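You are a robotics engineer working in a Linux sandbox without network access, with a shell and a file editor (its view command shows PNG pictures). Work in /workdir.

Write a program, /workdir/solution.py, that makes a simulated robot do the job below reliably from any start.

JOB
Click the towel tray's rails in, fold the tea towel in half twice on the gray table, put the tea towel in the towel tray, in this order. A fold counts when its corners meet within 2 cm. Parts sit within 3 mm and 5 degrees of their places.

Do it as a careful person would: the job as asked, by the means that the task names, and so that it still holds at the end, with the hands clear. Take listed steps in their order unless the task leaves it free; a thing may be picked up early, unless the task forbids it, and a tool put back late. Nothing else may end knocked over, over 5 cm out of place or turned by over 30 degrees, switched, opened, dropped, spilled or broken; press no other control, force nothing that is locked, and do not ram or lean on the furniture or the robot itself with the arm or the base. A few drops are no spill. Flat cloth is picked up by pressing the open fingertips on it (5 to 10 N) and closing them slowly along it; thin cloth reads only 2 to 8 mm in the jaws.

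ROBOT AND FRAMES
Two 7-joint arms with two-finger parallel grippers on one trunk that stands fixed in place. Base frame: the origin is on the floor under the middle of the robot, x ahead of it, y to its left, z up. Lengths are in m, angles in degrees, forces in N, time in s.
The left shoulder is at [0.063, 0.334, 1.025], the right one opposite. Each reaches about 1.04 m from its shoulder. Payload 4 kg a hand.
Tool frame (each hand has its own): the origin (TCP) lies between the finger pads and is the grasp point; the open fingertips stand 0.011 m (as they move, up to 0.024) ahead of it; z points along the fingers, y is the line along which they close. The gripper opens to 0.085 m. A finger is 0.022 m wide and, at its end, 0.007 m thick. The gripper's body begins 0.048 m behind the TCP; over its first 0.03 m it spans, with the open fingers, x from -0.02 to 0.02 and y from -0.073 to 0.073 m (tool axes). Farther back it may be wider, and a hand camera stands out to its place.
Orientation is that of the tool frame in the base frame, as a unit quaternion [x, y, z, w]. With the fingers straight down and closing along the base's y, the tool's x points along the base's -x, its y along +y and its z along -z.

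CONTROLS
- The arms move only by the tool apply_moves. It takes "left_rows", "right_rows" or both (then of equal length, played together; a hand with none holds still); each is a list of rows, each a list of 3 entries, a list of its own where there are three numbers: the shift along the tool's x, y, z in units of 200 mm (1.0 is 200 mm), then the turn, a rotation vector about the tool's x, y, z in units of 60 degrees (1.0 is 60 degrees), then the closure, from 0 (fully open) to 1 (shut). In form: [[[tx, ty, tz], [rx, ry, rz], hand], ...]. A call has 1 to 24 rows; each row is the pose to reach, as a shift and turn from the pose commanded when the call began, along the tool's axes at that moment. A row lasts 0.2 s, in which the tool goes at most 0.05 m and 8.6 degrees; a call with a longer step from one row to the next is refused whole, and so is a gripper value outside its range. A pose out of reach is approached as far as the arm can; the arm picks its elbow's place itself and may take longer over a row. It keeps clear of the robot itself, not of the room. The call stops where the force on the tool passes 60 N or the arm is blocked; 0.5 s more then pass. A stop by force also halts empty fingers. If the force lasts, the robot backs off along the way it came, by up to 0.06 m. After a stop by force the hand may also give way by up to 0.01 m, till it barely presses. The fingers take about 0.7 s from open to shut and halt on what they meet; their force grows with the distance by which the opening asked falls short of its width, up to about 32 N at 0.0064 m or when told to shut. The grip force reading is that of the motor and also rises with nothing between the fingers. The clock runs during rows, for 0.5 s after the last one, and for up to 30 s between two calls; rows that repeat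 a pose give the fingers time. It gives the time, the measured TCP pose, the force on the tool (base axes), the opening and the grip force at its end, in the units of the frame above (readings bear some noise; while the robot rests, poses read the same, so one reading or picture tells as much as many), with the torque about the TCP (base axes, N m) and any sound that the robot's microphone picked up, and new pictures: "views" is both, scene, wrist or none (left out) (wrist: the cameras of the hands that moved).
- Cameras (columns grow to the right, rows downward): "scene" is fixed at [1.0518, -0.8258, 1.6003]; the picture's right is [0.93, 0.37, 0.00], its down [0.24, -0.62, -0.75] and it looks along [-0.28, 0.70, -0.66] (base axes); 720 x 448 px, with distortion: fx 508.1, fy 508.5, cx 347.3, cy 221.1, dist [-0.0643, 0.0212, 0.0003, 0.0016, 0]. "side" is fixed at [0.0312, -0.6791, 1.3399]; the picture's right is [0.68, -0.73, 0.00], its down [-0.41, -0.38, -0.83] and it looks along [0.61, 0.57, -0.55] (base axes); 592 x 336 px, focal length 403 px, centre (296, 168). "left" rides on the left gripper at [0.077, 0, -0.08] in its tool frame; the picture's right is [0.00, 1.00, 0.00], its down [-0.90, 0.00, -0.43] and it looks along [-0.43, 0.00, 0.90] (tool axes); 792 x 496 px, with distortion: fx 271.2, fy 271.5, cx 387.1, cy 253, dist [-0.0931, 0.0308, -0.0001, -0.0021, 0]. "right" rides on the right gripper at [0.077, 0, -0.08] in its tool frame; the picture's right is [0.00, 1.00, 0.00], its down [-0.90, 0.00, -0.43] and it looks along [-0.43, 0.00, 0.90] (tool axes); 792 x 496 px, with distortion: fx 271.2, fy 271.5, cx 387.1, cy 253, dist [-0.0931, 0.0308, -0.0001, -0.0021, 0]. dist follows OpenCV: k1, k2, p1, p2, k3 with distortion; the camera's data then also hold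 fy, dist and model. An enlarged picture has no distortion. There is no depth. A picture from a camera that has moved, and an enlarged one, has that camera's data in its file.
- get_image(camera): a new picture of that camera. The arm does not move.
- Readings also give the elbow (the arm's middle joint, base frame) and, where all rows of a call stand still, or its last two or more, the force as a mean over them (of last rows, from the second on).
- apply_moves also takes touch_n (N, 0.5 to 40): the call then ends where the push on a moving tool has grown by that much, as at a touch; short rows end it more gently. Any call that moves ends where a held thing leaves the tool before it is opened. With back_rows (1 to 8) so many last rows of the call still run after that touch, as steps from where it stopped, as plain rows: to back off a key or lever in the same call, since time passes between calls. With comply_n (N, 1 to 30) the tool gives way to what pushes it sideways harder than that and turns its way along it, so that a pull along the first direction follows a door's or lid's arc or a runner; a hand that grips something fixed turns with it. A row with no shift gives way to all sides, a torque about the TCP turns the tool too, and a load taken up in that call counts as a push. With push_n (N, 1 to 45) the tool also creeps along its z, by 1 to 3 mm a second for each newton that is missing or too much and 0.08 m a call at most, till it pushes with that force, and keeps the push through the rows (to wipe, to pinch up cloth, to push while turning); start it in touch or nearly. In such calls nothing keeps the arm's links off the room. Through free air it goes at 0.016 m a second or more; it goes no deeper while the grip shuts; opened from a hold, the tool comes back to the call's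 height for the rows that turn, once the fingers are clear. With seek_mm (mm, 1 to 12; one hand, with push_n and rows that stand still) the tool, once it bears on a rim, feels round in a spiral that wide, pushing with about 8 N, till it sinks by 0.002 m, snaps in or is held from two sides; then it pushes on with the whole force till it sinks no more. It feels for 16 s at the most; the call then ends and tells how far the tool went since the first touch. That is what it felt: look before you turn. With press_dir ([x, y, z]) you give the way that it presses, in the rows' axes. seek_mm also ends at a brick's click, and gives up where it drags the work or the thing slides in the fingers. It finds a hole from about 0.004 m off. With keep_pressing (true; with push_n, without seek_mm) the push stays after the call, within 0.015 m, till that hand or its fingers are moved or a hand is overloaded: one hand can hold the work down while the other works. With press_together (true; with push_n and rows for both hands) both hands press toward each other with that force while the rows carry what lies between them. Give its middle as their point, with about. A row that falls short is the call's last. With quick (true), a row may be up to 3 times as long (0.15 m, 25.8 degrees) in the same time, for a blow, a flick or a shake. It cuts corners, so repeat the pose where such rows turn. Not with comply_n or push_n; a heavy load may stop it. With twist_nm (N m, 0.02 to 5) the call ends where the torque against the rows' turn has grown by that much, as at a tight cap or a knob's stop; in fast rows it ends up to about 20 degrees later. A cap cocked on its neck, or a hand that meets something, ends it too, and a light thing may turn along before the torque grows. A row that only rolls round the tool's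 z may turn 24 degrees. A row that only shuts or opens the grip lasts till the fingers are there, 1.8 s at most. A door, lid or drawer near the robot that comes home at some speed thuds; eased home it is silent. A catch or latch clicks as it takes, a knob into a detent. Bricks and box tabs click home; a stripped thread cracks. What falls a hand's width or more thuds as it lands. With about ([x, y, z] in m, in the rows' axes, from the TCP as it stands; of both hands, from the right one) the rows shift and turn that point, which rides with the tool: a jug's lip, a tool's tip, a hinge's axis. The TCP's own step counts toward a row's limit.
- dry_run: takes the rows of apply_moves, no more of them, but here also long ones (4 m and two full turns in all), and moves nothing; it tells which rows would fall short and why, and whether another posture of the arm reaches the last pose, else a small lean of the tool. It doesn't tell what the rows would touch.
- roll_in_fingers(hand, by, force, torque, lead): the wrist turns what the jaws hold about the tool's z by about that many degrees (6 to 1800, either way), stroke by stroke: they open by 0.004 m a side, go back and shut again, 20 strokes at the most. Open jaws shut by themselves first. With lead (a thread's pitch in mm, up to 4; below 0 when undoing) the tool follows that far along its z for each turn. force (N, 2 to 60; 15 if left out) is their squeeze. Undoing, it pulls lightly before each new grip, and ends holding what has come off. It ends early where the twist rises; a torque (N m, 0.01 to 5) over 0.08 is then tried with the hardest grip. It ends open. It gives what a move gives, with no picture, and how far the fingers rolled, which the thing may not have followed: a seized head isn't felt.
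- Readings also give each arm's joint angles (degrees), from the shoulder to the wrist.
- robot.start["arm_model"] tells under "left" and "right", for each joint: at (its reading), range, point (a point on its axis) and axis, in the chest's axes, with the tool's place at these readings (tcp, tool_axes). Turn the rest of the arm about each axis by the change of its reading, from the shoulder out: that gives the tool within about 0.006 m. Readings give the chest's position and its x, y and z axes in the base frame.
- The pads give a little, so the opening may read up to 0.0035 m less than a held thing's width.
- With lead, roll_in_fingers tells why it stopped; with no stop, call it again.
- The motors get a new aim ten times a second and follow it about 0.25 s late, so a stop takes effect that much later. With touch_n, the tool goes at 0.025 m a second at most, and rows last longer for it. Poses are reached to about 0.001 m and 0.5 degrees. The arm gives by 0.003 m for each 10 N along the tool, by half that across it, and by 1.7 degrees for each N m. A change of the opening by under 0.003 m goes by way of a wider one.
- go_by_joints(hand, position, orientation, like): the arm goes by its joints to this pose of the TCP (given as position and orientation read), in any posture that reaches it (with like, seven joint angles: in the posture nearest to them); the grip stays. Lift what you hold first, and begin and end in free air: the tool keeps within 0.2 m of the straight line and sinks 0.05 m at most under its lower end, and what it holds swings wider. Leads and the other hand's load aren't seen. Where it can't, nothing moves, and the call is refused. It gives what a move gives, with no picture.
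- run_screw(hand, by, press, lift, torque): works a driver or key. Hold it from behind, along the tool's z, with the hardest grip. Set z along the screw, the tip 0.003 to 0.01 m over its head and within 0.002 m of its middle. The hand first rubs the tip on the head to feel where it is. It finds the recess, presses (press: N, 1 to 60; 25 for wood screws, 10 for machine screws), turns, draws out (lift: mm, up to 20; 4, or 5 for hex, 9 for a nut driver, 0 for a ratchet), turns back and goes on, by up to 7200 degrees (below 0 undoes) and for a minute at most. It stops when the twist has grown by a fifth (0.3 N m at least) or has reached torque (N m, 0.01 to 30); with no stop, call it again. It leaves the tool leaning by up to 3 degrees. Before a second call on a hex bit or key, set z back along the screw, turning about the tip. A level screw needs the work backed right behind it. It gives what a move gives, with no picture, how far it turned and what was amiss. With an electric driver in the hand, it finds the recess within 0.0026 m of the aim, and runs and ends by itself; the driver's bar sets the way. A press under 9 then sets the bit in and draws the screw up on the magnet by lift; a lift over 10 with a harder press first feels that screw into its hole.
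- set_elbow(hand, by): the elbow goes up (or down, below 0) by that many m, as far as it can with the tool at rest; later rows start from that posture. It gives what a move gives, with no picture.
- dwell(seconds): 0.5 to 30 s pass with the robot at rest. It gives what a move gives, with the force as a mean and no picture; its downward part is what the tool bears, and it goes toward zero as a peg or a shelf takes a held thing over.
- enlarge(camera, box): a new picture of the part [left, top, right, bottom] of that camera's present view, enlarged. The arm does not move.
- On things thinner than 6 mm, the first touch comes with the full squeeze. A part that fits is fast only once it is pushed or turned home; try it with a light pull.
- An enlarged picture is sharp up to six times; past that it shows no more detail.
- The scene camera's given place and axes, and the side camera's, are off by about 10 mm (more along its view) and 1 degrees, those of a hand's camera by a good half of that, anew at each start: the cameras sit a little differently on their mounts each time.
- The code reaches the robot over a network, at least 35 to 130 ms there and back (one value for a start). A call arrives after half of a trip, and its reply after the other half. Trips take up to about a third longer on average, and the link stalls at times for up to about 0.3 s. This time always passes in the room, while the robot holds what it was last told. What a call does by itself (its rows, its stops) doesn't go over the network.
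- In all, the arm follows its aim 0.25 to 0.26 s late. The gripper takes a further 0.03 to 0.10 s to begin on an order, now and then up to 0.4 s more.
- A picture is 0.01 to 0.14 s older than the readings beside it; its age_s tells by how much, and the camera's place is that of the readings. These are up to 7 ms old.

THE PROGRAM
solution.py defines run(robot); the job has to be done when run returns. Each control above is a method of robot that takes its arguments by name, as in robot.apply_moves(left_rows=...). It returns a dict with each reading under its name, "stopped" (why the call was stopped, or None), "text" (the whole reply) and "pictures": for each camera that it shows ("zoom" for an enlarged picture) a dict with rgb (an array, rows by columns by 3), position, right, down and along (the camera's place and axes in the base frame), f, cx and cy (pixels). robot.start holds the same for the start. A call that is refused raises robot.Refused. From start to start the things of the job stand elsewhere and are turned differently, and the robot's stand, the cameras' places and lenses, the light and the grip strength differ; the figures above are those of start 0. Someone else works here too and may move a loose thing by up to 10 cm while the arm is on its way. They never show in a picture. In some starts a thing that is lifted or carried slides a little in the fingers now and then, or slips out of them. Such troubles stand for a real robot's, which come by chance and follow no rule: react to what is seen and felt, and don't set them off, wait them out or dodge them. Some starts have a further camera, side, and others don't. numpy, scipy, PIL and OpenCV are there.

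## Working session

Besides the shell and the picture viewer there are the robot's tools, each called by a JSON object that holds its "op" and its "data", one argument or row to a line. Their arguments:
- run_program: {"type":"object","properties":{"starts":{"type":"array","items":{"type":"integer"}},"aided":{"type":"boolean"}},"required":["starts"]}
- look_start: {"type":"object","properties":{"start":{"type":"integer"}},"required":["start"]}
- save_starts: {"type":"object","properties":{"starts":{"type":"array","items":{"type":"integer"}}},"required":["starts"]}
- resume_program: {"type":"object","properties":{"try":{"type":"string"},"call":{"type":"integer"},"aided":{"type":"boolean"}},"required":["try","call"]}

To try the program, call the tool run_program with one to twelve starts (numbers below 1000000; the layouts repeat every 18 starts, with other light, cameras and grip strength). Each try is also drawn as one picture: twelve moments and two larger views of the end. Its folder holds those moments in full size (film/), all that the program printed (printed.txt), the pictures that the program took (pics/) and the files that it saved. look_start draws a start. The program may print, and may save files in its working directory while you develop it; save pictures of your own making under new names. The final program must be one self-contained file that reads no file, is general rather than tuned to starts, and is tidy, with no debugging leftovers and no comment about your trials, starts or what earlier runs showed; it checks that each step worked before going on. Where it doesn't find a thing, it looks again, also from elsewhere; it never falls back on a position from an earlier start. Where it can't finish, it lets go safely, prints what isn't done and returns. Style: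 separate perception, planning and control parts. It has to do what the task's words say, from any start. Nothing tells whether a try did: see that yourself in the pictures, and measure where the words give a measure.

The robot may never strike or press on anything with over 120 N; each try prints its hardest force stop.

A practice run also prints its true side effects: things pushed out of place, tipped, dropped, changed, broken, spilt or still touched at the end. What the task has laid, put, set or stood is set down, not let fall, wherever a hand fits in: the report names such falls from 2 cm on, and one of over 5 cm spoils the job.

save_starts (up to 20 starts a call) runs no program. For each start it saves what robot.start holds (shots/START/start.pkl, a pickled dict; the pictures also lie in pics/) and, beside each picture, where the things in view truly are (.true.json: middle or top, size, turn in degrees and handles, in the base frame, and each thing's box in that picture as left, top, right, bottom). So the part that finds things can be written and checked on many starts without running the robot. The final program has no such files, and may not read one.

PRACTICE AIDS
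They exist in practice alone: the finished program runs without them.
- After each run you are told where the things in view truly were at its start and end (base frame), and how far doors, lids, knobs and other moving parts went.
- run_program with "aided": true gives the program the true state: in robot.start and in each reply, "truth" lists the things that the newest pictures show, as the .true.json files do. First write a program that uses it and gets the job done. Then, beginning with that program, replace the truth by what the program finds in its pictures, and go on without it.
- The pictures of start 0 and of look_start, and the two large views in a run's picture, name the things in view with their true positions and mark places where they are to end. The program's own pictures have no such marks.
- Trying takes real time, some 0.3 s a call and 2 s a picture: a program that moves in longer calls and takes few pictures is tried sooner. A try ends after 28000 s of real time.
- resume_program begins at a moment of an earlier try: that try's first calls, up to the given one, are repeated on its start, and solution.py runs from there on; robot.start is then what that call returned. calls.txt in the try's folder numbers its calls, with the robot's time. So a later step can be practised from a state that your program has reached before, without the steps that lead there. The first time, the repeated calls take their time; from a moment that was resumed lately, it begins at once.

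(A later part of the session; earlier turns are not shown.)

```bash
cd /workdir && cat src/70_bench.py src/72_rails.py src/90_run.py
```

```text
# ---------------------------------------------------------------------------------------------
# The job
# ---------------------------------------------------------------------------------------------

class Bench:
    """Takes the cameras round the table and keeps what they found."""

    FREE_HEIGHT = TABLE_Z + 0.11

    def __init__(self, arms):
        self.arms = arms
        self.table = None
        self.tray = None
        self.filled_seats = set()
        self.rails, self.strays = [], []
        self.cloth = np.zeros(MAP.xy.shape[:2], bool)

    def _routes(self, goals):
        """Paths over everything on the table, and the least room that they leave between the arms."""
        paths = {}
        for hand, goal in goals.items():
            start = self.arms.aim[hand]
            ends = [drawn_in(hand, pose.raised(max(0, self.FREE_HEIGHT - pose.position[2]))) for pose in (start, goal)]
            paths[hand] = [*swing(hand, *ends), goal]
        rooms = [clearance({**self.arms.aim, **dict(zip(paths, poses))}) for poses in zip(*paths.values())]
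        return paths, min(rooms[1:]) - min(0.04, clearance(self.arms.aim), rooms[-1] if len(goals) > 1 else 1)

    def _mind_the_wall(self, hands):
        if "left" in hands and self.arms.elbow_swing("left") > 8:
            self.arms.raise_elbow("left")

    def travel(self, goals, opening=None, rest=0):
        """Take empty hands to their goals. An arm that would be in the way steps aside."""
        self._mind_the_wall(goals)
        paths, room = self._routes(goals)
        if room < -0.005:
            self.park(*(HANDS if len(goals) > 1 else [other_hand(*goals)]))
            paths, _ = self._routes(goals)
        self.arms.move(paths, step=0.045, opening=opening, rest=rest)

    def park(self, *hands):
        goals = {hand: parking_pose(hand) for hand in hands
                 if norm(self.arms.aim[hand].position - parking_pose(hand).position) > 0.02}
        if len(goals) == 1 and self._routes(goals)[1] < -0.005:
            goals = {hand: parking_pose(hand) for hand in HANDS}
        if goals:
            self.arms.move(self._routes(goals)[0], step=0.045)
        for hand, pose in goals.items():
            if self.arms.wound_up(hand):
                self.arms.unwind(hand, pose)

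    def clear_hands(self):
        """Open the fingers a little and take both hands up and away, as far as that can be done."""
        for hand in sorted(HANDS, key=lambda hand: -self.arms.aim[hand].position[2]):
            with suppress(Trouble):
                if self.arms.opening[hand] < 0.02:
                    self.arms.grip([hand], self.arms.gap(hand) + 0.024, rows=3)
                self.park(hand)

    def come_down(self, places, opening, height=0.007):
        """Bring the fingertips to just over their places, given as (xy, axes)."""
        poses = {hand: touching(xy, height, axes, opening) for hand, (xy, axes) in places.items()}
        self.travel({hand: pose.raised(0.055) for hand, pose in poses.items()}, opening=opening)
        self._mind_the_wall(places)
        self.arms.move({hand: [pose.raised(0.006), pose] for hand, pose in poses.items()}, step=0.013)

    def drag(self, strokes, step=0.01, opening=0.0, height=0.007):
        """Press the fingertips on what lies at the strokes' starts and draw it along the table."""
        arms = self.arms
        self.come_down({hand: (start, axes) for hand, (start, _, axes) in strokes.items()}, opening, height)
        rows = min(18, 1 + int(max(norm(end - start) for start, end, _ in strokes.values()) / step))
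        shares = [*np.zeros(5), *np.linspace(0, 1, rows + 1)]
        arms.press_along({hand: [(arms.aim[hand].moved(share * np.append(end - start, 0)), opening) for share in shares]
                          for hand, (start, end, _) in strokes.items()}, 5.5)
        arms.rise(strokes)

    def view_from(self, hand, pose):
        self.travel({hand: pose}, opening=FULL_OPENING, rest=3)
        return self.arms.look(hand)

    def prepare(self):
        """Find the tray, and learn from it how the hands' cameras sit."""
        for hand in HANDS:
            self.arms.unwind(hand, parking_pose(hand).moved([0, -0.08 if hand == "left" else 0, 0]))
        for _ in range(3):
            if self._calibrate():
                return
        raise Trouble("the tray could not be measured")

    def _calibrate(self):
        self.park("left")
        self.locate_tray(afresh=True)
        stations = {"right": [((-0.01, 0.14), 0), ((0, 0.12), 90), ((-0.02, 0), 0), ((0, -0.1), -90), ((-0.01, -0.14), 0)],
                    "left": [((-0.02, 0.3), 0), ((-0.02, 0.08), -80), ((-0.03, 0.1), 0)]}
        for hand, offsets in stations.items():
            views = [self.view_from(hand, viewing_pose(hand, self.tray.xy + offset, 0.265, yaw=yaw))
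                     for offset, yaw in offsets]
            error, tray, misfit = find_mount_error(views, self.tray, tray_known=hand == "left")
            if misfit > 0.0012 or norm(error[:3]) > 0.025:
                return False
            self.arms.mount_error[hand] = error
            if hand == "right":
                self.tray = tray
                self.park(hand)
        return True

    def locate_tray(self, afresh=False):
        """Measure the tray from above; look for it from elsewhere if it is not where it was."""
        for attempt in range(5):
            if attempt or afresh:
                sight = self.arms.look("scene") if attempt < 2 else \
                    self.view_from("right", viewing_pose("right", np.array([0.66, 0.2 * attempt - 0.85]), 0.42))
                self.tray = find_tray(sight) or self.tray
            if self.tray is not None:
                view = self.view_from("right", viewing_pose("right", self.tray.xy - [0.01, 0], 0.28))
                rough = find_tray(view)
                if rough is not None:
                    centred = norm(rough.xy - self.tray.xy) < 0.04
                    self.tray, quality = fit_outline([view], [view.outline(view.light_wood)], rough, tray_solid, 0.03)
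                    if centred and (quality > 0.6 or afresh):
                        return view
        raise Trouble("the tray was not found")

    def survey(self):
        """Look over the whole table for the rails and the towel."""
        self.park("left")
        views = [self.locate_tray()]
        views.append(self.view_from("right", viewing_pose("right", np.array([0.68, self.tray.xy[1] + 0.2]), 0.33)))
        self.park("right")
        views += [self.view_from("left", viewing_pose("left", np.array([0.68, y]), 0.33, self.table))
                  for y in (0.0, 0.2, 0.37)]
        area = self.table.area if self.table else MAP.xy[..., 0] < 0.93
        self.rails = find_standing_rails(views, area & (self.tray.distance(MAP.xy) > 0), self.fitted)
        self.table = self.table or find_table(views, self.rails + [self.tray])
        self.strays = find_stray_rails(views, self.table.area, self.rails + self.fitted)
        del self.strays[max(0, 4 - len(self.rails + self.fitted)):]
        self.cloth = ndimage.binary_fill_holes(ndimage.binary_closing(
            MAP.carve(views, [ndimage.maximum_filter(view.greenness, 9) > 0.5 for view in views], [0.01]), iterations=4))

    def measure_strays(self):
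        """Look at each fallen rail from both sides, to tell how high it lies."""
        measured = []
        for rough in self.strays:
            hand = "left" if rough.xy[1] > 0 else "right"
            self.park(other_hand(hand))
            views = [self.view_from(hand, viewing_pose(hand, rough.at(0, offset) - [0.03, 0], 0.28, self.table))
                     for offset in (-0.15, -0.05, 0.05, 0.15)]
            measured.append(measure_stray_rail(views, rough, self.rails_besides(rough)))
        self.strays = [rail for rail in measured if rail is not None]
        if not self.strays:
            raise Trouble("a fallen rail could not be measured")

    @property
    def fitted(self):
        return [seats(self.tray)[index] for index in self.filled_seats]

    def rails_besides(self, rail):
        return [other for other in self.rails + self.strays + self.fitted if other is not rail]

    def forget(self, rail):
        self.rails, self.strays = ([other for other in rails if other is not rail] for rails in (self.rails, self.strays))

    def heights(self):
        """How high things stand on the map."""
        heights = np.where(self.cloth, 0.06, 0.0)
        for box in tray_solid(self.tray) + self.rails_besides(None):
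            heights = np.maximum(heights, box.top * (box.distance(MAP.xy) < 0))
        return heights


class RailHandling:
    """Takes, carries, turns over and sets down one rail at a time."""

    def __init__(self, bench):
        self.bench, self.arms = bench, bench.arms
        self.grip = self.rail = None
        self.upper_edge = np.zeros(2)

    def holding(self):
        return self.grip is not None and self.arms.gap(self.grip.hand) > RAIL_THICKNESS - 0.005

    def grips(self, hand, rail, **options):
        return rail_grips(hand, rail, [self.bench.tray, *self.bench.rails_besides(rail)], self.bench.table, **options)

    def _hand_for(self, rail):
        """The nearer hand, unless only the other one can take the rail."""
        return min(HANDS, key=lambda hand: (not self.grips(hand, rail), norm(rail.xy - SHOULDER[hand][:2])))

    def inspect(self, hand, rail):
        """Measure a standing rail from close above, just before taking it."""
        bench = self.bench
        yaw = next((grip.yaw for grip in self.grips(hand, rail)), 0.0)
        view = bench.view_from(hand, viewing_pose(hand, rail.xy, 0.05 + 0.75 * rail.length, bench.table, yaw))
        measured, quality = fit_outline([view], [view.outline(view.dark_wood)], rail, lambda box: [box], 0.009)
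        if quality < 0.6 or wood_along(view, measured) < 0.85:
            raise Trouble("a rail is not where it was seen")
        bench.forget(rail)
        return measured

    def pick(self, grip, rail):
        arms, hand, pose = self.arms, grip.hand, grip.pick_pose(rail)
        arms.grip([hand], grip.opening)
        self.bench.travel({hand: pose.raised(0.045)})
        arms.place(hand, pose.raised(0.035))
        if arms.try_move({hand: [pose]}, step=0.005, touch_n=4):
            arms.place(hand, pose)
        elif norm(arms.pose(hand).position - pose.position) < 0.006:
            arms.move({hand: [arms.pose(hand).raised(0.003)]})
        else:
            arms.rise([hand])
            raise Trouble("the fingers met something on the way down to a rail")
        arms.grip([hand], 0.0, rows=5)
        self.grip, self.rail = grip, rail_at(rail.xy, rail.yaw, rail.length, standing=arms.gap(hand) < RAIL_HEIGHT - 0.003)
        if not self.holding():
            raise Trouble("the fingers missed a rail")

    def carry(self, goal, hover):
        """Carry the held rail, as low as the things on the way allow, to just over its goal."""
        arms, hand = self.arms, self.grip.hand
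        start = arms.aim[hand]
        lift = carrying_lift(start, goal, self.rail.length, self.bench.heights())
        level = self.grip.pose(replace(self.rail, foot=lift)).position[2]
        lifted, over = (drawn_in(hand, pose.raised(max(level - pose.position[2], 0))) for pose in (start, goal.raised(hover)))
        clear = lifted.moved([0, min(0, self.bench.table.wall - 0.18 - lifted.position[1]), 0])
        arms.move({hand: [lifted, *swing(hand, drawn_in(hand, clear), over)]}, step=0.035, rest=1)
        if not self.holding():
            raise Trouble("a rail slipped out of the fingers")
        arms.move({hand: [goal.raised(hover)]}, step=0.005, touch_n=5)
        arms.place(hand, goal.raised(hover))

    def release(self):
        hand = self.grip.hand
        self.arms.grip([hand], max(self.arms.gap(hand), RAIL_THICKNESS) + 0.02, rows=4)
        self.grip = None
        self.arms.rise([hand], 0.045)

    def _resting(self, grips, rail):
        """One of these grips, a free place for the rail, and the pose that stands it there."""
        places = resting_places(rail.length, self.bench.heights() > 0, self.bench.table, rail.xy)
        for grip, place in itertools.product(grips, places):
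            for goal in grip.poses_at(replace(rail, xy=place.xy, yaw=place.yaw), self.bench.table):
                return grip, place, goal
        raise Trouble("no hand can bring a rail to a free place")

    def _lower_and_release(self, depth):
        hand = self.grip.hand
        self.arms.try_move({hand: [self.arms.aim[hand].raised(-depth)]}, step=0.004, touch_n=4)
        self.release()

    def stand_aside(self):
        _, place, goal = self._resting([self.grip], self.rail)
        self.carry(goal, 0.025)
        self._lower_and_release(0.035)
        self.bench.rails.append(place)
        return place

    def fetch(self, rail):
        """Stand a rail where the right hand can take it squarely."""
        hand = self._hand_for(rail)
        self.bench.park(other_hand(hand))
        rail = self.inspect(hand, rail)
        if not self.grips(hand, rail):
            self._draw_free(hand, rail)
            raise Trouble("a rail was hemmed in")
        self.pick(self._resting(self.grips(hand, rail)[:20], rail)[0], rail)
        return self.stand_aside()

    def retrieve(self, rail):
        """Stand a fallen rail on edge again, or else draw it to where it can be taken."""
        hand = self._hand_for(rail)
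        grips = self.grips(hand, rail) + self.grips(other_hand(hand), rail)
        if not grips:
            self._draw_free(hand, rail)
            return
        grip = min(grips, key=lambda grip: edge_turned_up(grip) @ self.upper_edge < 0)
        self.bench.park(other_hand(grip.hand))
        self.pick(grip, rail)
        if not stands(self.rail):
            self._hand_over()
        self.upper_edge = np.zeros(2)
        self.stand_aside()

    def tip_over(self, rail):
        """Lay a rail that stands upside down on its side, so that it can be taken up the right way."""
        arms, bench = self.arms, self.bench
        side = roomier_side(rail, bench.heights(), bench.table)
        for grip in self.grips("right", rail)[:1]:
            pose = grip.pick_pose(rail).raised(0.012)
            bench.travel({"right": pose.raised(0.03)}, opening=0.04)
            arms.try_move({"right": [pose, pose.moved(np.append(0.034 * side, 0))]}, step=0.005, touch_n=6)
            arms.rise(["right"])
            self.upper_edge = -side

    def _draw_free(self, hand, rail):
        bench = self.bench
        stroke = rail.xy, rail.xy + freeing_shift(rail, [bench.tray, *bench.rails_besides(rail)], bench.table)
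        attitudes = sorted(stroke_attitudes(hand, stroke, bench.table), key=lambda entry: entry[0])
        if not attitudes:
            raise Trouble("no hand can get at a rail")
        bench.drag({hand: (*stroke, attitudes[0][-1])}, step=0.005, height=rail.top + 0.005)

    def _hand_over(self):
        arms, giver = self.arms, self.grip
        upright, taker, poses = handover(giver, self.rail, self.bench.heights(), self.bench.table)
        self.carry(poses[giver.hand], 0.0)
        free_hand = taker
        try:
            arms.place(taker.hand, poses[taker.hand].backed(0.1), poses[taker.hand].backed(0.035), opening=taker.opening)
            arms.move({taker.hand: [poses[taker.hand]]}, step=0.005, touch_n=5)
            arms.grip([taker.hand], 0.0, rows=6)
            if abs(arms.gap(taker.hand) - RAIL_THICKNESS) > 0.005:
                raise Trouble("the second hand missed a rail")
            self.grip, self.rail, free_hand = taker, upright, giver
        finally:
            hand = free_hand.hand
            arms.grip([hand], 0.056, rows=3)
            arms.move({hand: [arms.aim[hand].backed(0.07), parking_pose(hand)]})

    def let_go(self):
        """Stand a rail that is still held on a free place, or else right where it is, and take the hands away."""
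        with suppress(Trouble):
            if self.holding():
                self.stand_aside()
        with suppress(Trouble):
            if self.holding():
                self._lower_and_release(self.arms.aim[self.grip.hand].position[2] - TABLE_Z - TIP)
        self.grip = None
        self.bench.clear_hands()


class TrayAssembly:
    """Clicks the four rails into the tray. The right hand fits them; the left one fetches those out of its reach."""

    ATTEMPTS = 50

    def __init__(self, bench):
        self.bench, self.arms, self.hands = bench, bench.arms, RailHandling(bench)
        self.slid = np.zeros(2)
        self.clicks = self.arms.clicks

    def run(self):
        bench = self.bench
        for _ in range(self.ATTEMPTS):
            try:
                bench.survey()
                if bench.strays:
                    self._recover_stray()
                    continue
                for index in sorted({0, 1, 2, 3} - bench.filled_seats):
                    self._fit(index)
                bench.locate_tray()
                self._slide_tray(-self.slid)
                self._check_seats()
                return
            except Trouble as trouble:
                print(f"Rails: {trouble}; looking again.")
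                self.hands.let_go()
        raise Trouble(f"only {len(bench.filled_seats)} of the 4 rails are in")

    def _check_seats(self):
        bench = self.bench
        view = bench.locate_tray()
        lost = {index for index in bench.filled_seats if wood_along(view, seats(bench.tray)[index]) < 0.3}
        bench.filled_seats -= lost
        if lost:
            raise Trouble("a rail is no longer in its slot")

    def _recover_stray(self):
        """Deal with the uppermost of the rails that do not stand on the table."""
        bench = self.bench
        bench.measure_strays()
        rail = max(bench.strays, key=lambda rail: rail.foot)
        bench.forget(rail)
        for index, seat in enumerate(seats(bench.tray)):
            if stands(rail) and norm(rail.xy - seat.xy) < 0.011 and abs(wrap(rail.yaw - seat.yaw, 180)) < 4:
                self.hands.pick(rail_grips("right", seat, [], bench.table)[0], seat)
                self._press_home(index)
                return
        self.hands.retrieve(rail)

    def _fitting_grip(self, rail, seat):
        """A grip of the right hand that can take the rail straight to its seat, if there is one."""
        return next((grip for grip in self.hands.grips("right", rail, shifts=[0])
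                     if abs(grip.lean) <= 20 and not grip.roll and grip.poses_at(seat, self.bench.table)), None)

    def _fit(self, index):
        bench, hands = self.bench, self.hands
        bench.park("left")
        self._check_seats()
        if bench.filled_seats:
            self._slide_tray(shift_into_reach(seats(bench.tray)[index]))
        fitting = [rail for rail in bench.rails if rail.length == seats(bench.tray)[index].length]
        if not fitting:
            raise Trouble("a rail was not found")
        rail = min(fitting, key=lambda rail: rail.xy[1])
        if self._fitting_grip(rail, seats(bench.tray)[index]) is None:
            rail = hands.fetch(rail)
        bench.park("left")
        bench.locate_tray()
        seat = seats(bench.tray)[index]
        rail = hands.inspect("right", rail)
        grip = self._fitting_grip(rail, seat)
        if grip is None:
            raise Trouble("a rail stands out of reach")
        hands.pick(grip, rail)
        goal = grip.poses_at(seat, bench.table)[0]
        hands.carry(goal, 0.016)
        self.arms.try_move({"right": [goal]}, step=0.002, touch_n=3)
        self._press_home(index)

    def _press_home(self, index):
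        """Feel the held rail into the slot under it, and press till it clicks."""
        arms, bench, hands = self.arms, self.bench, self.hands
        tray, touch = bench.tray, arms.pose("right").position[2]
        if arms.clicks == self.clicks and hands.holding():
            arms.press("right", 16, rows=6, seek_mm=4)
        if arms.clicks > self.clicks:
            bench.filled_seats.add(index)
            self._ease_off()
            return
        sank = arms.pose("right").position[2] < max(touch - 0.004, hands.grip.pose(seats(tray)[index]).position[2] + 0.002)
        if sank and hands.holding():
            rail = hands.stand_aside()
            bench.locate_tray()
            if norm(bench.tray.xy - tray.xy) < 0.012:
                hands.tip_over(rail)
                raise Trouble("a rail went in without a click, and is being turned over")
        raise Trouble("a rail did not click in")

    def _ease_off(self):
        self.clicks = self.arms.clicks
        self.arms.try_move({"right": [self.arms.pose("right")]})
        self.hands.release()

    def _slide_tray(self, shift):
        """Slide the tray over the table by its nearest rail, and press that rail home once more."""
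        arms, bench = self.arms, self.bench
        if norm(shift) < 0.005:
            return
        handle = min(bench.fitted, key=lambda seat: seat.xy[0])
        self.hands.pick(rail_grips("right", handle, [], bench.table)[0], handle)
        start = arms.aim["right"]
        arms.try_move({"right": [start.moved(np.append(shift, 0))]}, step=0.005, touch_n=12)
        arms.press("right", 14, rows=4)
        shift = (arms.pose("right").position - start.position)[:2]
        self.slid += shift
        bench.tray = replace(bench.tray, xy=bench.tray.xy + shift)
        self._ease_off()


def run(robot):
    bench = Bench(Arms(robot))
    left_to_do = "the rails are not all clicked in, and the towel is neither folded nor in the tray"
    try:
        bench.prepare()
        TrayAssembly(bench).run()
        left_to_do = "the rails are in, but the towel does not lie folded twice in the tray"
        TowelFolding(bench).run()
        print("Done: the rails are clicked in and the towel lies in the tray, folded twice.")
    except Trouble as trouble:
        print(f"Not done: {left_to_do} ({trouble}).")
    bench.clear_hands()
```

```bash
cd /workdir && cat src/22_parts.py src/40_plan.py
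```

```text
def carve(views, masks, points):
    """The points that some view shows, and none denies, to be filled."""
    filled, known = True, False
    for view, mask in zip(views, masks):
        share, seen = view.sample(mask, points)
        filled, known = filled & ((share > 0.3) | ~seen), known | seen
    return filled & known


class Grid:
    """A map of the table: rows run along x and columns along y."""

    def __init__(self, cell):
        self.cell = cell
        self.corner = np.array([0.40, -0.70])
        self.xy = self.corner + cell * np.moveaxis(np.indices((round(0.60 / cell), round(1.40 / cell))), 0, -1)

    def level(self, height):
        return np.dstack([self.xy, np.full(self.xy.shape[:2], TABLE_Z + height)])

    def index(self, points):
        cells = np.round((np.asarray(points)[..., :2] - self.corner) / self.cell).astype(int)
        return tuple(np.moveaxis(np.clip(cells, 0, np.array(self.xy.shape[:2]) - 1), -1, 0))

    def carve(self, views, masks, heights):
        """The cells that are filled at all these heights."""
        return np.all([carve(views, masks, self.level(height)) for height in heights], axis=0)


MAP = Grid(0.002)


def largest_patch(mask):
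    labels, count = ndimage.label(mask)
    return labels == 1 + np.argmax(np.bincount(labels.ravel())[1:]) if count else mask


@dataclass(frozen=True)
class Table:
    """The part of the table to work on, from its front and left edges."""
    front: float
    left: float

    @property
    def back(self):
        return self.front + 0.44

    @property
    def right(self):
        return self.left - 1.085

    @property
    def wall(self):
        return self.left + 0.03

    @property
    def area(self):
        """The map cells where a rail may be."""
        x, y = np.moveaxis(MAP.xy, -1, 0)
        return (x < self.back) & (y > self.right - 0.05) & (y < self.wall)


def find_table(views, things):
    """The first straight edges, seen alike in all views, that lie outside the given things."""
    def first_edge(axis, span, start, direction):
        places = MAP.xy[:, 0, 0] if axis == 0 else MAP.xy[0, :, 1]
        lengthwise = MAP.xy[..., 1 - axis]
        profiles = []
        for view in views:
            colour, seen = view.sample(view.colour, MAP.level(0.0))
            seen &= view.sample(view.saturation, MAP.level(0.0))[0] < 0.16
            seen = ndimage.binary_erosion(seen, iterations=4) & (lengthwise > span[0]) & (lengthwise < span[1])
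            shade = ndimage.gaussian_filter1d(np.log(colour.mean(axis=2) + 0.05), 5, axis=1 - axis)
            step = np.minimum(np.abs(ndimage.gaussian_filter1d(shade, 0.8, axis=axis, order=1)), 0.03)
            count = seen.sum(axis=1 - axis)
            profiles.append(np.ma.array((step * seen).sum(axis=1 - axis) / np.maximum(count, 1), mask=count < 30))
        strength = np.ma.mean(np.ma.stack(profiles), axis=0).filled(0) * ((places - start) * direction > 0)
        peaks = places[(strength == ndimage.maximum_filter1d(strength, 7)) & (strength >= 0.5 * strength.max())]
        return peaks[0] if direction > 0 else peaks[-1]

    middles = np.array([thing.xy for thing in things])
    front = first_edge(0, (middles[:, 1].min(), middles[:, 1].max()), middles[:, 0].min() - 0.02, -1)
    left = first_edge(1, (front + 0.03, front + 0.42), middles[:, 1].max(), 1)
    return Table(front, left)


def tray_at(xy, yaw):
    return Box(np.array(xy, float), wrap(yaw, 180), TRAY_HALF, 0.0, TRAY_FLOOR)


def tray_solid(tray):
    """The tray's board, and the two blocks that its slots' rims span."""
    outer = TRAY_HALF - SLOT_INSET + RAIL_THICKNESS / 2 + SLOT_WALL
    rims = ([outer[0], SHORT / 2 + SLOT_WALL], [LONG / 2 + SLOT_WALL, outer[1]])
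    return [tray] + [replace(tray, half=np.array(half), foot=TRAY_FLOOR, top=TRAY_RIM) for half in rims]


def rail_at(xy, yaw, length, foot=0.0, standing=True):
    width, height = (RAIL_THICKNESS, RAIL_HEIGHT) if standing else (RAIL_HEIGHT, RAIL_THICKNESS)
    return Box(np.array(xy, float), yaw, np.array([length, width]) / 2, foot, foot + height)


def stands(rail):
    return rail.half[1] < RAIL_THICKNESS


def seats(tray):
    """Where the four rails belong, in the order of the tray's leaflet: short ones first."""
    end, side = TRAY_HALF - SLOT_INSET
    return [rail_at(tray.at(-end), tray.yaw + 90, SHORT, TRAY_FLOOR),
            rail_at(tray.at(end), tray.yaw + 90, SHORT, TRAY_FLOOR),
            rail_at(tray.at(0, -side), tray.yaw, LONG, TRAY_FLOOR),
            rail_at(tray.at(0, side), tray.yaw, LONG, TRAY_FLOOR)]


def find_tray(view):
    """The tray's rough place, or None if too little of it shows."""
    wood = MAP.carve([view], [view.light_wood], [TRAY_FLOOR])
    patch = largest_patch(ndimage.binary_opening(wood, iterations=3))
    if patch.sum() * MAP.cell ** 2 < 0.03:
        return None
    middle, sides, yaw = cv2.minAreaRect((MAP.xy[patch] * 1000).astype(np.float32))
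    return tray_at(np.array(middle) / 1000, yaw if sides[0] > sides[1] else yaw + 90)


def fit_outline(views, lines, thing, solid, reach):
    """Shift and turn a thing till its solid fits the outlines. Also tells what share of them it then meets."""
    lines = [found[np.abs(view.misses(found, solid(thing))) < reach] for view, found in zip(views, lines)]
    if sum(map(len, lines)) < 40:
        return thing, 0.0

    def misses(step):
        boxes = solid(thing.shifted(step[:3] * [1e-3, 1e-3, 1]))
        return np.concatenate([view.misses(found, boxes) * 1e3 - step[3] for view, found in zip(views, lines)])

    step = np.zeros(4)
    for loss, scale in (("soft_l1", 3.0), ("cauchy", 1.0)):
        step = least_squares(lambda s: np.append(misses(s), s * [0.05, 0.05, 0.05, 3]), step,
                             loss=loss, f_scale=scale, max_nfev=40).x
    return thing.shifted(step[:3] * [1e-3, 1e-3, 1]), np.mean(np.abs(misses(step)) < 1.5)


def find_mount_error(views, tray, tray_known):
    """How a hand's camera sits on its mount, from several views of the tray; with the tray and the misfit."""
    lines = [view.outline(view.light_wood)[::4] for view in views]
    lines = [found[np.abs(view.misses(found, tray_solid(tray))) < 0.03] for view, found in zip(views, lines)]
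    units = np.array([1e-3, 1e-3, 1e-3, 1, 1, 1, 1e-3, 1e-3, 1])
    trust = np.array([0.06] * 3 + [0.6] * 3 + [5.0 if tray_known else 0.001] * 3 + [2.0])

    def misses(step):
        boxes = tray_solid(tray.shifted((step[:9] * units)[6:]))
        for view in views:
            view.correct((step[:9] * units)[:6])
        return np.concatenate([view.misses(found, boxes) * 1e3 - step[9] for view, found in zip(views, lines)])

    if min(map(len, lines)) < 20:
        return np.zeros(6), tray, np.inf
    step = np.zeros(10)
    for loss, scale in (("soft_l1", 1.0), ("cauchy", 0.5)):
        step = least_squares(lambda s: np.append(misses(s), s * trust), step, loss=loss, f_scale=scale, max_nfev=60).x
    misfit = np.percentile(np.abs(misses(step)), 85) * 1e-3
    return (step[:9] * units)[:6], tray.shifted((step[:9] * units)[6:]), misfit


def longest_run(values, gap):
    values = np.sort(values)
    return max(np.split(values, np.flatnonzero(np.diff(values) > gap) + 1), key=len)


def rail_length(seen_length):
    return LONG if seen_length > (SHORT + LONG) / 2 else SHORT


def straight_strips(points, width):
    """Pick straight strips out of map points, longest first, as (middle, heading, length)."""
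    strips = []
    while len(points) * MAP.cell ** 2 > 0.05 * RAIL_THICKNESS:
        bins = np.arange(-1.5, 1.5, MAP.cell)
        votes = np.array([ndimage.gaussian_filter1d(np.histogram(points @ heading(yaw + 90), bins)[0].astype(float),
                                                    0.3 * width / MAP.cell) for yaw in np.arange(0.5, 180)])
        turn, place = np.unravel_index(np.argmax(votes), votes.shape)
        yaw, offset = turn + 0.5, bins[place]
        across, along = points @ heading(yaw + 90) - offset, points @ heading(yaw)
        run = longest_run(along[np.abs(across) < width / 3], width)
        if len(run) < 10:
            break
        own = (np.abs(across) < width / 2 + 0.005) & (along > run[0] - 0.004) & (along < run[-1] + 0.004)
        if run[-1] - run[0] > 0.1 and own.sum() * MAP.cell ** 2 > 0.6 * RAIL_THICKNESS * (run[-1] - run[0]):
            strips.append(((run[0] + run[-1]) / 2 * heading(yaw) + (offset + across[own].mean()) * heading(yaw + 90),
                           wrap(yaw, 180), rail_length(run[-1] - run[0])))
        points = points[~own]
    return strips


def alongside(rail, other):
    """Whether most of one rail runs within a finger's width of the other."""
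    return max(np.mean(second.distance([first.at(along) for along in np.linspace(-1, 1, 11) * first.half[0]]) < 0.018)
               for first, second in ((rail, other), (other, rail))) > 0.6


def stands_free(views, rail, others):
    """Whether the views show dark wood all over this rail, and none beside it but that of the others."""
    for view in views:
        body = view.covered([rail], -0.002) & view.clear
        if body.sum() > 300 and abs((view.origin[:2] - rail.xy) @ rail.axes[1]) < 0.8 * (view.origin[2] - TABLE_Z):
            beside = view.covered([rail], 0.011) & ~view.covered([rail, *others], 0.004) & view.clear
            if view.dark_wood[body].mean() < 0.7 or view.dark_wood[beside].mean() > 0.27:
                return False
    return True


def find_standing_rails(views, area, fitted):
    """The loose rails that stand on edge in this area of the table."""
    masks = [ndimage.binary_dilation(view.dark_wood) for view in views]
    lines = [view.outline(view.dark_wood)[::2] for view in views]
    rails = []
    for strip in straight_strips(MAP.xy[MAP.carve(views, masks, [0.010, 0.032]) & area], RAIL_THICKNESS):
        rail, quality = fit_outline(views, lines, rail_at(*strip), lambda box: [box], 0.009)
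        if quality > 0.6 and not any(alongside(rail, other) for other in rails + fitted):
            rails.append(rail)
    return [rail for rail in rails if stands_free(views, rail, rails + fitted)]


def find_stray_rails(views, area, known):
    """Roughly where the rails are that lie flat, or on top of something."""
    masks = [view.dark_wood & ~view.covered(known, 0.004) for view in views]
    cells = np.any([MAP.carve(views, masks, [height]) for height in np.arange(0.006, 0.08, 0.012)], axis=0)
    rails = []
    for strip in straight_strips(MAP.xy[ndimage.binary_opening(cells, iterations=2) & area], RAIL_HEIGHT):
        rail = rail_at(*strip, foot=0.015, standing=False)
        if not any(alongside(rail, other) for other in rails):
            rails.append(rail)
    return rails


def measure_stray_rail(views, rough, others):
    """A rail that lies anyhow, from where several views see its middle line. None if they do not show it."""
    along, across = np.meshgrid(np.arange(-0.24, 0.24, 0.004), np.arange(-0.055, 0.055, 0.001), indexing="ij")
    level = np.dstack([rough.xy + np.dstack([along, across]) @ rough.axes, np.full(along.shape, rough.centre[2])])
    sightings = []
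    for view in views:
        dark, seen = view.sample(view.dark_wood, level)
        doubtful = ndimage.binary_dilation(~seen | (view.sample(view.covered(others, 0.003), level)[0] > 0),
                                           border_value=1)
        camera = (view.origin[:2] - rough.xy) @ rough.axes[1]
        for row in np.flatnonzero(((dark > 0.5) & ~doubtful).sum(axis=1) > 8):
            run = longest_run(np.flatnonzero((dark[row] > 0.5) & ~doubtful[row]), 3)
            if 8 < np.ptp(run) < 50 and not doubtful[row, [run[0] - 1, run[-1] + 1]].any():
                middle = across[row, run[[0, -1]]].mean()
                slant = (camera - middle) / (view.origin[2] - rough.centre[2])
                sightings.append((along[row, 0], middle, slant, np.ptp(across[row, run])))
    if len(sightings) < 30:
        return None
    places, middles, slants, widths = np.array(sightings).T
    terms = np.column_stack([np.ones_like(places), places, -slants, -slants * places])
    offset, turn, rise, climb = least_squares(lambda line: np.append(terms @ line - middles, 0.01 * line), np.zeros(4),
                                              loss="soft_l1", f_scale=0.0005).x
    steps = along[:, 0]
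    axis = np.column_stack([rough.xy + np.column_stack([steps, offset + turn * steps]) @ rough.axes,
                            rough.centre[2] + rise + climb * steps])
    run = longest_run(np.flatnonzero(carve(views, [view.dark_wood for view in views], axis[None])), 4)
    if len(run) < 25:
        return None
    start, end = axis[run[[0, -1]]]
    standing = np.median(widths - (RAIL_HEIGHT + RAIL_THICKNESS) / 2 * (1 + np.abs(slants))) < 0
    foot = (start[2] + end[2]) / 2 - TABLE_Z - (RAIL_HEIGHT if standing else RAIL_THICKNESS) / 2
    log('stray', start, end, norm(end - start), foot, np.median(widths), len(places))
    rail = rail_at((start + end)[:2] / 2, angle_of(end - start), rail_length(norm(end - start)), 0.0, standing)
    return rail if foot < 0.003 else replace(rail, foot=foot, top=foot + rail.top, slope=np.degrees(np.arctan(climb)))


def wood_along(view, rail):
    """The share of this rail's top, as far as the view shows it, that is dark wood."""
    line = np.array([[above(rail.at(along), rail.top - 0.005) for along in np.linspace(-0.93, 0.93, 60) * rail.half[0]]])
    dark, seen = view.sample(view.dark_wood, line)
    return dark[seen].mean() if seen.sum() > 10 else 1.0


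# ---------------------------------------------------------------------------------------------
# Planning
# ---------------------------------------------------------------------------------------------

HANDS = ("left", "right")
SHOULDER = {"left": np.array([0.06, 0.332, 1.025]), "right": np.array([0.06, -0.332, 1.025])}
WRIST_REACH = (0.27, 0.722)
UPPER_ARM, FOREARM, WRIST_TO_TCP = 0.42, 0.315, 0.31
TIP = 0.024
FINGER_HALF_WIDTH = 0.011
FULL_OPENING = 0.085
CAMERA_IN_TOOL = np.array([0.077, 0.0, -0.08])


@dataclass(frozen=True)
class Pose:
    position: np.ndarray
    axes: np.ndarray

    def moved(self, shift):
        return Pose(self.position + shift, self.axes)

    def raised(self, height):
        return self.moved(height * UP)

    def turned(self, pivot, axis_yaw, angle):
        """The pose turned about a level axis through a point."""
        turn = turning(angle * np.append(heading(axis_yaw), 0))
        return Pose(pivot + turn @ (self.position - pivot), turn @ self.axes)

    def backed(self, distance):
        return self.moved(-distance * self.axes[:, 2])

    def point(self, local):
        return self.position + np.asarray(local) @ self.axes.T

    def turn_to(self, other):
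        """The rotation vector, in this pose's axes, that leads to the other pose."""
        return Rotation.from_matrix(self.axes.T @ other.axes).as_rotvec(degrees=True)

    def toward(self, other, share):
        return Pose(self.position + share * (other.position - self.position),
                    self.axes @ turning(share * self.turn_to(other)))


def turning(rotation_vector):
    return Rotation.from_rotvec(rotation_vector, degrees=True).as_matrix()


def hand_axes(yaw, lean=0.0, toward=None):
    """Fingers down with the camera on the side `yaw`, then leaned so that they point to the side `toward`."""
    toward = yaw if toward is None else toward
    return turning(lean * np.append(heading(toward - 90), 0)) @ turning(yaw * UP) @ np.diag([1.0, -1.0, -1.0])


def within_reach(hand, pose, spare=0.0):
    stretch = norm(pose.point([0, 0, -WRIST_TO_TCP]) - SHOULDER[hand])
    return WRIST_REACH[0] <= stretch <= WRIST_REACH[1] - spare


def camera_over(xy, height, axes):
    """The pose that holds the hand's camera at this height over a place."""
    return Pose(above(xy, height) - axes @ CAMERA_IN_TOOL, axes)


def hand_hull(pose, opening):
    """Points on the outside of the knuckles, the camera and the wrist."""
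    knuckle = 0.062 + 0.13 * opening
    return pose.point([[x, side * y, z] for side in (-1, 1) for x, y, z in (
        (0.02, knuckle, -0.048), (-0.02, knuckle, -0.048), (0.1, 0.03, -0.075), (0.06, 0.03, -0.06),
        (-0.06, 0.03, -0.11), (0.08, 0.05, -0.16), (-0.05, 0.05, -0.16), (0.05, 0.06, -0.33), (-0.05, 0.06, -0.33))])


def elbow_circle(hand, pose):
    """The middle and radius of the circle on which the elbow can lie, and its upward and outward directions."""
    arm = pose.point([0, 0, -WRIST_TO_TCP]) - SHOULDER[hand]
    line, stretch = unit(arm), norm(arm)
    ahead = min((UPPER_ARM ** 2 - FOREARM ** 2 + stretch ** 2) / (2 * stretch), UPPER_ARM)
    upward = unit(UP - line[2] * line)
    outward = np.cross(upward, line) * np.sign(SHOULDER[hand][1])
    return SHOULDER[hand] + ahead * line, np.sqrt(UPPER_ARM ** 2 - ahead ** 2), np.array([upward, outward])


def elbow_at(hand, pose, swing=0.0):
    middle, radius, directions = elbow_circle(hand, pose)
    return middle + radius * heading(swing) @ directions


def elbow_swing(hand, pose, elbow):
    """How far the elbow has swung from straight up: outward above zero, inward below."""
    middle, _, directions = elbow_circle(hand, pose)
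    return angle_of(directions @ (elbow - middle))


def arm_spheres(hand, pose):
    """Centres and radii of spheres that hold the hand and the arm, with the elbow up."""
    parts = np.array([(0, 0, 0.005, 0.02), (0, 0.04, -0.05, 0.03), (0, -0.04, -0.05, 0.03), (0.075, 0, -0.08, 0.035),
                      (-0.01, 0, -0.11, 0.055), (0.015, 0, -0.17, 0.065), (0, 0, -0.24, 0.05), (0, 0, -0.31, 0.055)])
    wrist, elbow = pose.point([0, 0, -WRIST_TO_TCP]), elbow_at(hand, pose)
    links = np.vstack([np.linspace(wrist, elbow, 6), np.linspace(elbow, SHOULDER[hand], 6)])
    return np.vstack([pose.point(parts[:, :3]), links]), np.append(parts[:, 3], np.full(len(links), 0.06))


def clearance(poses):
    """The room between the two arms."""
    (left, left_radii), (right, right_radii) = (arm_spheres(hand, poses[hand]) for hand in HANDS)
    return (norm(left[:, None] - right) - left_radii[:, None] - right_radii).min()


def usable(hand, pose, table, opening=0.0, spare=0.0):
    """Whether the arm reaches this pose without winding up its wrist or meeting the wall."""
    twist = wrap(angle_of(pose.axes[:, 1]) + 90 - angle_of(pose.position - SHOULDER[hand]))
    return within_reach(hand, pose, spare) and abs(twist) < 135 and hand_hull(pose, opening)[:, 1].max() < table.wall


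def viewing_pose(hand, xy, height, table=None, yaw=0.0):
    """A pose whose camera looks down on a place, from as nearly above it as the arm and the wall allow."""
    outward = angle_of(xy - SHOULDER[hand][:2])
    for shortfall in np.arange(0, 0.4, 0.01):
        axes = turning(min(200 * shortfall, 15) * np.append(heading(outward - 90), 0)) @ hand_axes(yaw, 18)
        pose = camera_over(xy - shortfall * heading(outward), height, axes)
        if table is not None:
            pose = pose.moved([0, min(0, table.wall - 0.02 - hand_hull(pose, FULL_OPENING)[:, 1].max()), 0])
        if within_reach(hand, pose, 0.01):
            break
    return pose


def parking_pose(hand):
    return Pose(np.array([0.58, 0.33 if hand == "left" else -0.42, 1.04]), hand_axes(0, 25))


@dataclass(frozen=True)
class RailGrip:
    """How a hand holds a rail: where along it, leaning along it, and rolled away from the wall at the pick."""
    hand: str
    yaw: float
    shift: float
    lean: float
    roll: float
    opening: float

    def pose(self, rail):
        height = 0.038 if stands(rail) else 0.025 + 0.004 * abs(np.sin(np.radians(self.lean)))
        return Pose(above(rail.at(self.shift), rail.foot + height), hand_axes(rail.yaw, self.lean))

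    def pick_pose(self, rail):
        pose = self.pose(replace(rail, yaw=self.yaw))
        return pose.turned(above(rail.xy, rail.foot), self.yaw, self.roll).turned(rail.centre, rail.yaw - 90, rail.slope)

    def poses_at(self, place, table):
        """The usable poses that put the rail at this place, either way round, least twisted first."""
        yaws = sorted((wrap(place.yaw), wrap(place.yaw + 180)), key=lambda yaw: abs(yaw - wrap(self.yaw)))
        poses = [self.pose(replace(place, yaw=yaw)) for yaw in yaws]
        return [pose for pose in poses if usable(self.hand, pose, table, self.opening)
                and within_reach(self.hand, pose.raised(0.05))]


def rail_grips(hand, rail, neighbours, table, shifts=(0, -0.02, 0.02, -0.04, 0.04, -0.07, 0.07)):
    """The ways for this hand to take a rail, plainest first."""
    grips = []
    for flip, shift, lean, roll, play in itertools.product(
            (0, 180), shifts, (0, 10, -10, 20, 30, 40), (0, 20, -20), (0.011, 0.007, 0.004)):
        if roll and (play < 0.01 or not stands(rail)):
            continue
        grip = RailGrip(hand, wrap(rail.yaw + flip), shift, lean, roll, 2 * (rail.half[1] + (0.014 if roll else play)))
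        pose = grip.pick_pose(rail)
        fingers = pose.point([[x, side * (grip.opening / 2 + y), z] for x in (-0.012, 0.012) for side in (-1, 1)
                              for y in (0, 0.008) for z in (0, TIP)])
        room = min([other.distance(fingers).min() for other in neighbours if other.top > rail.foot + 0.005] + [0.006])
        if room > 0 and usable(hand, pose, table, grip.opening) and within_reach(hand, pose.raised(0.05)):
            cost = abs(lean) / 10 + 60 * abs(shift) + abs(roll) / 4 + abs(grip.yaw) / 150 - 150 * play - 600 * room
            grips.append((cost, grip))
    return [grip for _, grip in sorted(grips, key=lambda entry: entry[0])]


def resting_places(length, occupied, table, near):
    """Free places where a rail can stand within the right hand's plain reach, roomiest first."""
    room = ndimage.distance_transform_edt(~occupied) * MAP.cell
    places = []
    for x, y, yaw in itertools.product(np.arange(0.05, 0.26, 0.015), np.arange(-0.26, 0.13, 0.02), range(-90, 90, 15)):
        place = rail_at([table.front + x, y], yaw, length)
        line = np.array([place.at(along) for along in np.linspace(-0.5, 0.5, 9) * length])
        free = min(room[MAP.index(line)].min(), room[MAP.index(place.xy)] - 0.015,
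                   line[:, 0].min() - table.front + 0.005, 0.06)
        if free > 0.015 and within_reach("right", Pose(above(place.xy, 0.09), hand_axes(0)), 0.005):
            places.append((0.03 * norm(place.xy - near) - free, place))
    return [place for _, place in sorted(places, key=lambda entry: entry[0])]


def handover(grip, rail, heights, table):
    """How a rail that is held flat passes to the other hand, which then has it on edge.

    Both hands lean 45 degrees toward each other. Gives the rail's place, the taker's grip and both poses.
    """
    def height_under(xy):
        return heights[Box(xy, 0, np.array([rail.half[0] + 0.02, 0.12]), 0, 0).distance(MAP.xy) < 0].max()

    xy = min((np.array([table.front + x, y]) for x in (0.08, 0.12) for y in np.arange(-0.12, 0.13, 0.03)),
             key=lambda xy: height_under(xy) + 0.1 * abs(xy[1]) - 0.1 * xy[0])
    level = height_under(xy) + 0.035
    knuckles = grip.shift - 0.07 * np.sin(np.radians(grip.lean))
    shift = min((shift for shift in np.arange(-0.08, 0.085, 0.005)
                 if min(abs(shift - grip.shift), abs(shift - knuckles)) > 0.052), key=lambda shift: abs(shift - 0.001))
    taker = RailGrip(other_hand(grip.hand), 0.0, shift, 0.0, 0.0, 0.045)
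    flat = rail_at(xy, 0.0, rail.length, level - RAIL_THICKNESS / 2, standing=False)
    upright = rail_at(xy, 0.0, rail.length, level - RAIL_HEIGHT / 2)
    return upright, taker, {each.hand: each.pose(held).turned(held.centre, 0, -45 * np.sign(SHOULDER[each.hand][1]))
                            for each, held in ((grip, flat), (taker, upright))}


def edge_turned_up(grip):
    """The side of a rail, taken flat with this grip, that is on top after the handover."""
    return heading(grip.yaw - 90 * np.sign(SHOULDER[grip.hand][1]))


def roomier_side(rail, heights, table):
    """The direction across a standing rail in which it can best be laid flat."""
    def crowding(side):
        line = np.array([rail.at(along, 0.045 * side) for along in np.linspace(-1, 1, 15) * rail.half[0]])
        return heights[MAP.index(line)].mean() + max(0, table.front + 0.05 - line[:, 0].mean())

    return min((-1, 1), key=crowding) * rail.axes[1]


def freeing_shift(rail, neighbours, table):
    """The shift that takes a hemmed-in rail farthest from its neighbours and the table's edges."""
    def room(shift):
        line = np.array([rail.at(along) for along in np.linspace(-1, 1, 15) * rail.half[0]]) + shift
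        gaps = np.min([other.distance(line) for other in neighbours], axis=0)
        x, y = rail.xy + shift
        return (min(gaps[5:10].max(), x - table.front, table.back - 0.1 - x, table.left - 0.05 - y, y - table.right)
                + 3 * min(0, gaps.min() - rail.half[1]))

    return max((0.05 * heading(angle) for angle in range(0, 360, 20)), key=room)


def carrying_lift(start, goal, length, heights):
    """How far a rail must be lifted to pass over all that stands between two poses."""
    passed = np.zeros(heights.shape, bool)
    for share in np.linspace(0, 1, 40):
        pose = start.toward(goal, share)
        along = heading(angle_of(pose.axes[:, 1]) + 90)
        passed[MAP.index(pose.position[:2] + np.outer(np.linspace(-0.7, 0.7, 30) * length, along))] = True
    return heights[ndimage.maximum_filter(passed, 15)].max() + 0.02


def drawn_in(hand, pose):
    """The pose, shifted toward the shoulder as far as is needed to reach it."""
    arm = pose.point([0, 0, -WRIST_TO_TCP]) - SHOULDER[hand]
    return pose.moved(-np.append(unit(arm[:2]), 0) * 1.05 * max(0, norm(arm) - WRIST_REACH[1]))


def swing(hand, start, goal):
    """Poses from start to goal that turn the wrist through its middle range and stay within reach."""
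    yaws = [wrap(angle_of(pose.axes[:, 1]) + 90) for pose in (start, goal)]
    level = [Pose(pose.position, pose.axes @ turning(yaw * UP)) for pose, yaw in zip((start, goal), yaws)]
    poses = []
    for share in (0.25, 0.5, 0.75):
        pose = level[0].toward(level[1], share)
        poses.append(drawn_in(hand, Pose(pose.position, pose.axes @ turning(-np.interp(share, [0, 1], yaws) * UP))))
    return [start, *poses, goal]


def other_hand(hand):
    return HANDS[1 - HANDS.index(hand)]


def shift_into_reach(seat):
    """How the tray must slide for the right hand to come straight down on this seat."""
    for pull in np.arange(0, 0.25, 0.01):
        if within_reach("right", Pose(above(seat.xy - [pull, 0], 0.1), hand_axes(0)), 0.006 if pull else 0.001):
            break
    return np.array([-pull, 0.0])
```

```bash
cd /workdir && cat runs/051_start7/printed.txt | head -40; ./show 051_start7 4 480
```

```text
gather 0.08 [0.0078]
gather 0.045 [0.004]
lifted max 39 0-1 [-22  33   4] 2-1 [-7 11  2] 3-0 [ 11 -14   3] gaps [0.004, 0.0852]
hang max 33 0-1 [-33   0  -5] 2-1 [-4 -4 -1] 3-0 [18  2  7] gaps [0.004, 0.0852]
down max 21 0-1 [-14 -16  -5] 2-1 [-1 -3 -1] 3-0 [ 5 14  2] gaps [0.004, 0.0852]
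laid max 21 0-1 [-13 -16  -6] 2-1 [-1 -3 -2] 3-0 [ 4 14  2] gaps [0.0853, 0.0852]
```

View /workdir/v/m.png

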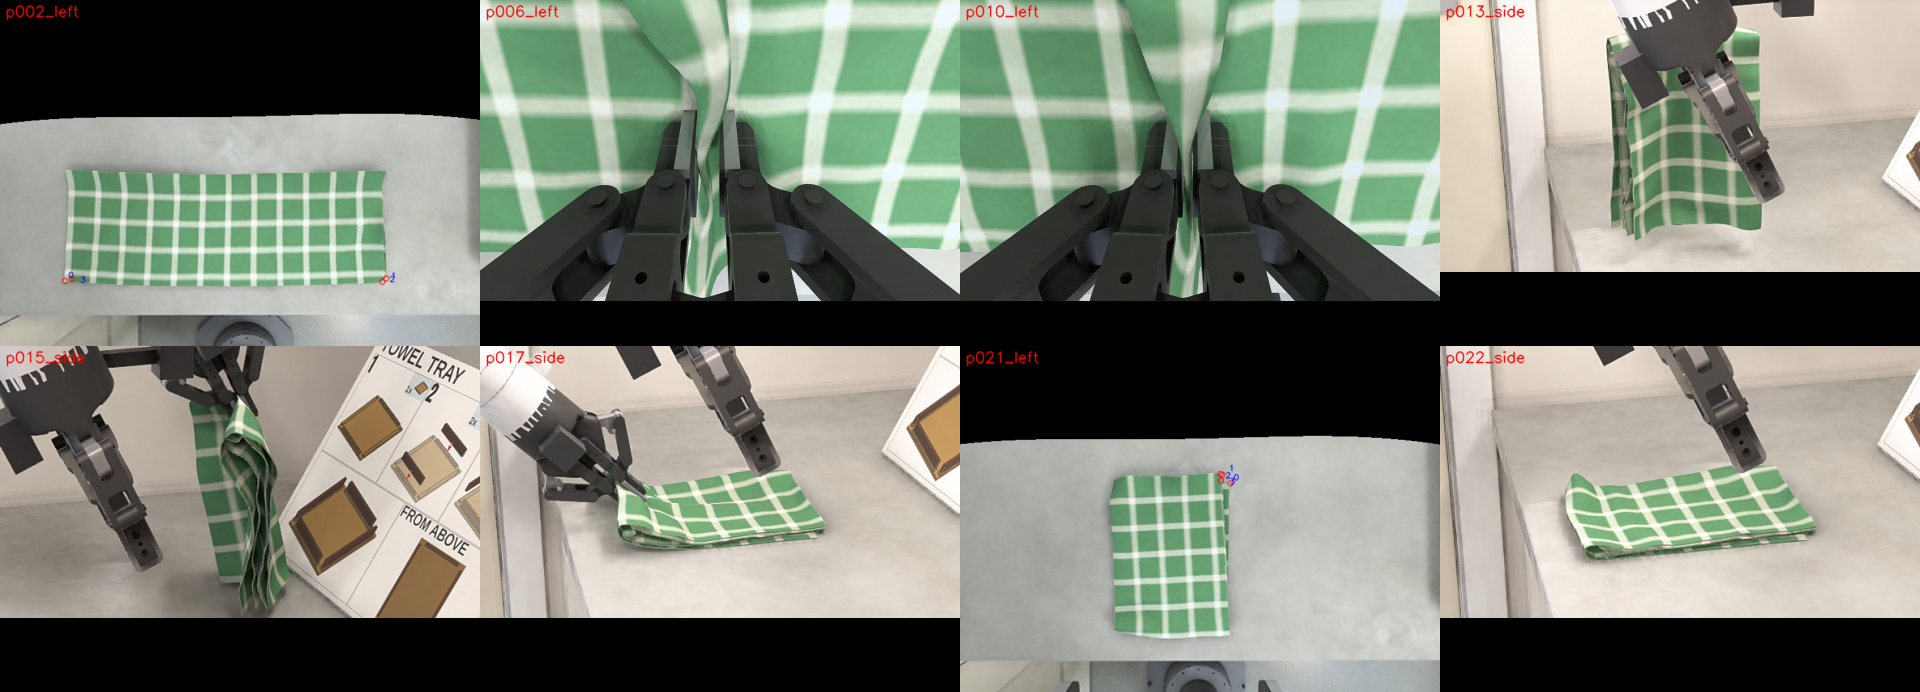

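```bash
cd /workdir && tail -26 runs/051_start7/calls.txt | cut -c1-110; cat show last
```

```text
320 648.3 s apply_moves
321 649.6 s set_elbow
322 653.6 s apply_moves
323 653.6 s get_image
324 656.1 s apply_moves
325 656.1 s get_image
326 658.4 s apply_moves
327 660.0 s apply_moves
328 669.6 s apply_moves
329 669.6 s enlarge
330 670.6 s apply_moves
331 672.6 s apply_moves
332 676.0 s apply_moves
333 676.1 s enlarge
334 679.5 s apply_moves
335 679.5 s get_image
336 679.6 s enlarge
337 683.4 s apply_moves
338 683.5 s enlarge
339 688.5 s apply_moves
340 688.6 s enlarge
341 690.4 s apply_moves
342 692.1 s apply_moves
343 696.9 s apply_moves
344 697.0 s get_image
345 697.4 s enlarge
#!/usr/bin/env python
# sh RUN [cols width] [numbers...] : ortho montage of top views
import sys; sys.path.insert(0,'/workdir/dev')
from lib import *
fs=sorted(glob.glob(f'/workdir/runs/{sys.argv[1]}/p*.pkl'))
if len(sys.argv)>4: fs=[f for f in fs if str(int(f.split('/p')[-1].split('_')[0])) in sys.argv[4:]]
ims=[]
for f in fs:
    v=view(f); ims.append(ortho(v) if v.p['cam'] in HANDS and v.axes[2,2]<-0.9 and v.origin[2]>0.95 and v.p['f']<400 and v.origin[1]>-0.2 else v.p['rgb'][:,:,::-1].copy())
mo.mont(ims,int(sys.argv[2]),int(sys.argv[3]),'/workdir/v/m.png',[f.split('/')[-1][:-4] for f in fs])
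#!/bin/bash
# last COLS WIDTH N : montage of the last N pictures of the newest run
r=$(ls /workdir/runs | tail -1); /workdir/show $r $1 $2 $(ls /workdir/runs/$r/p*.pkl | tail -$3 | sed 's/.*\/p0*//; s/_.*//')
```

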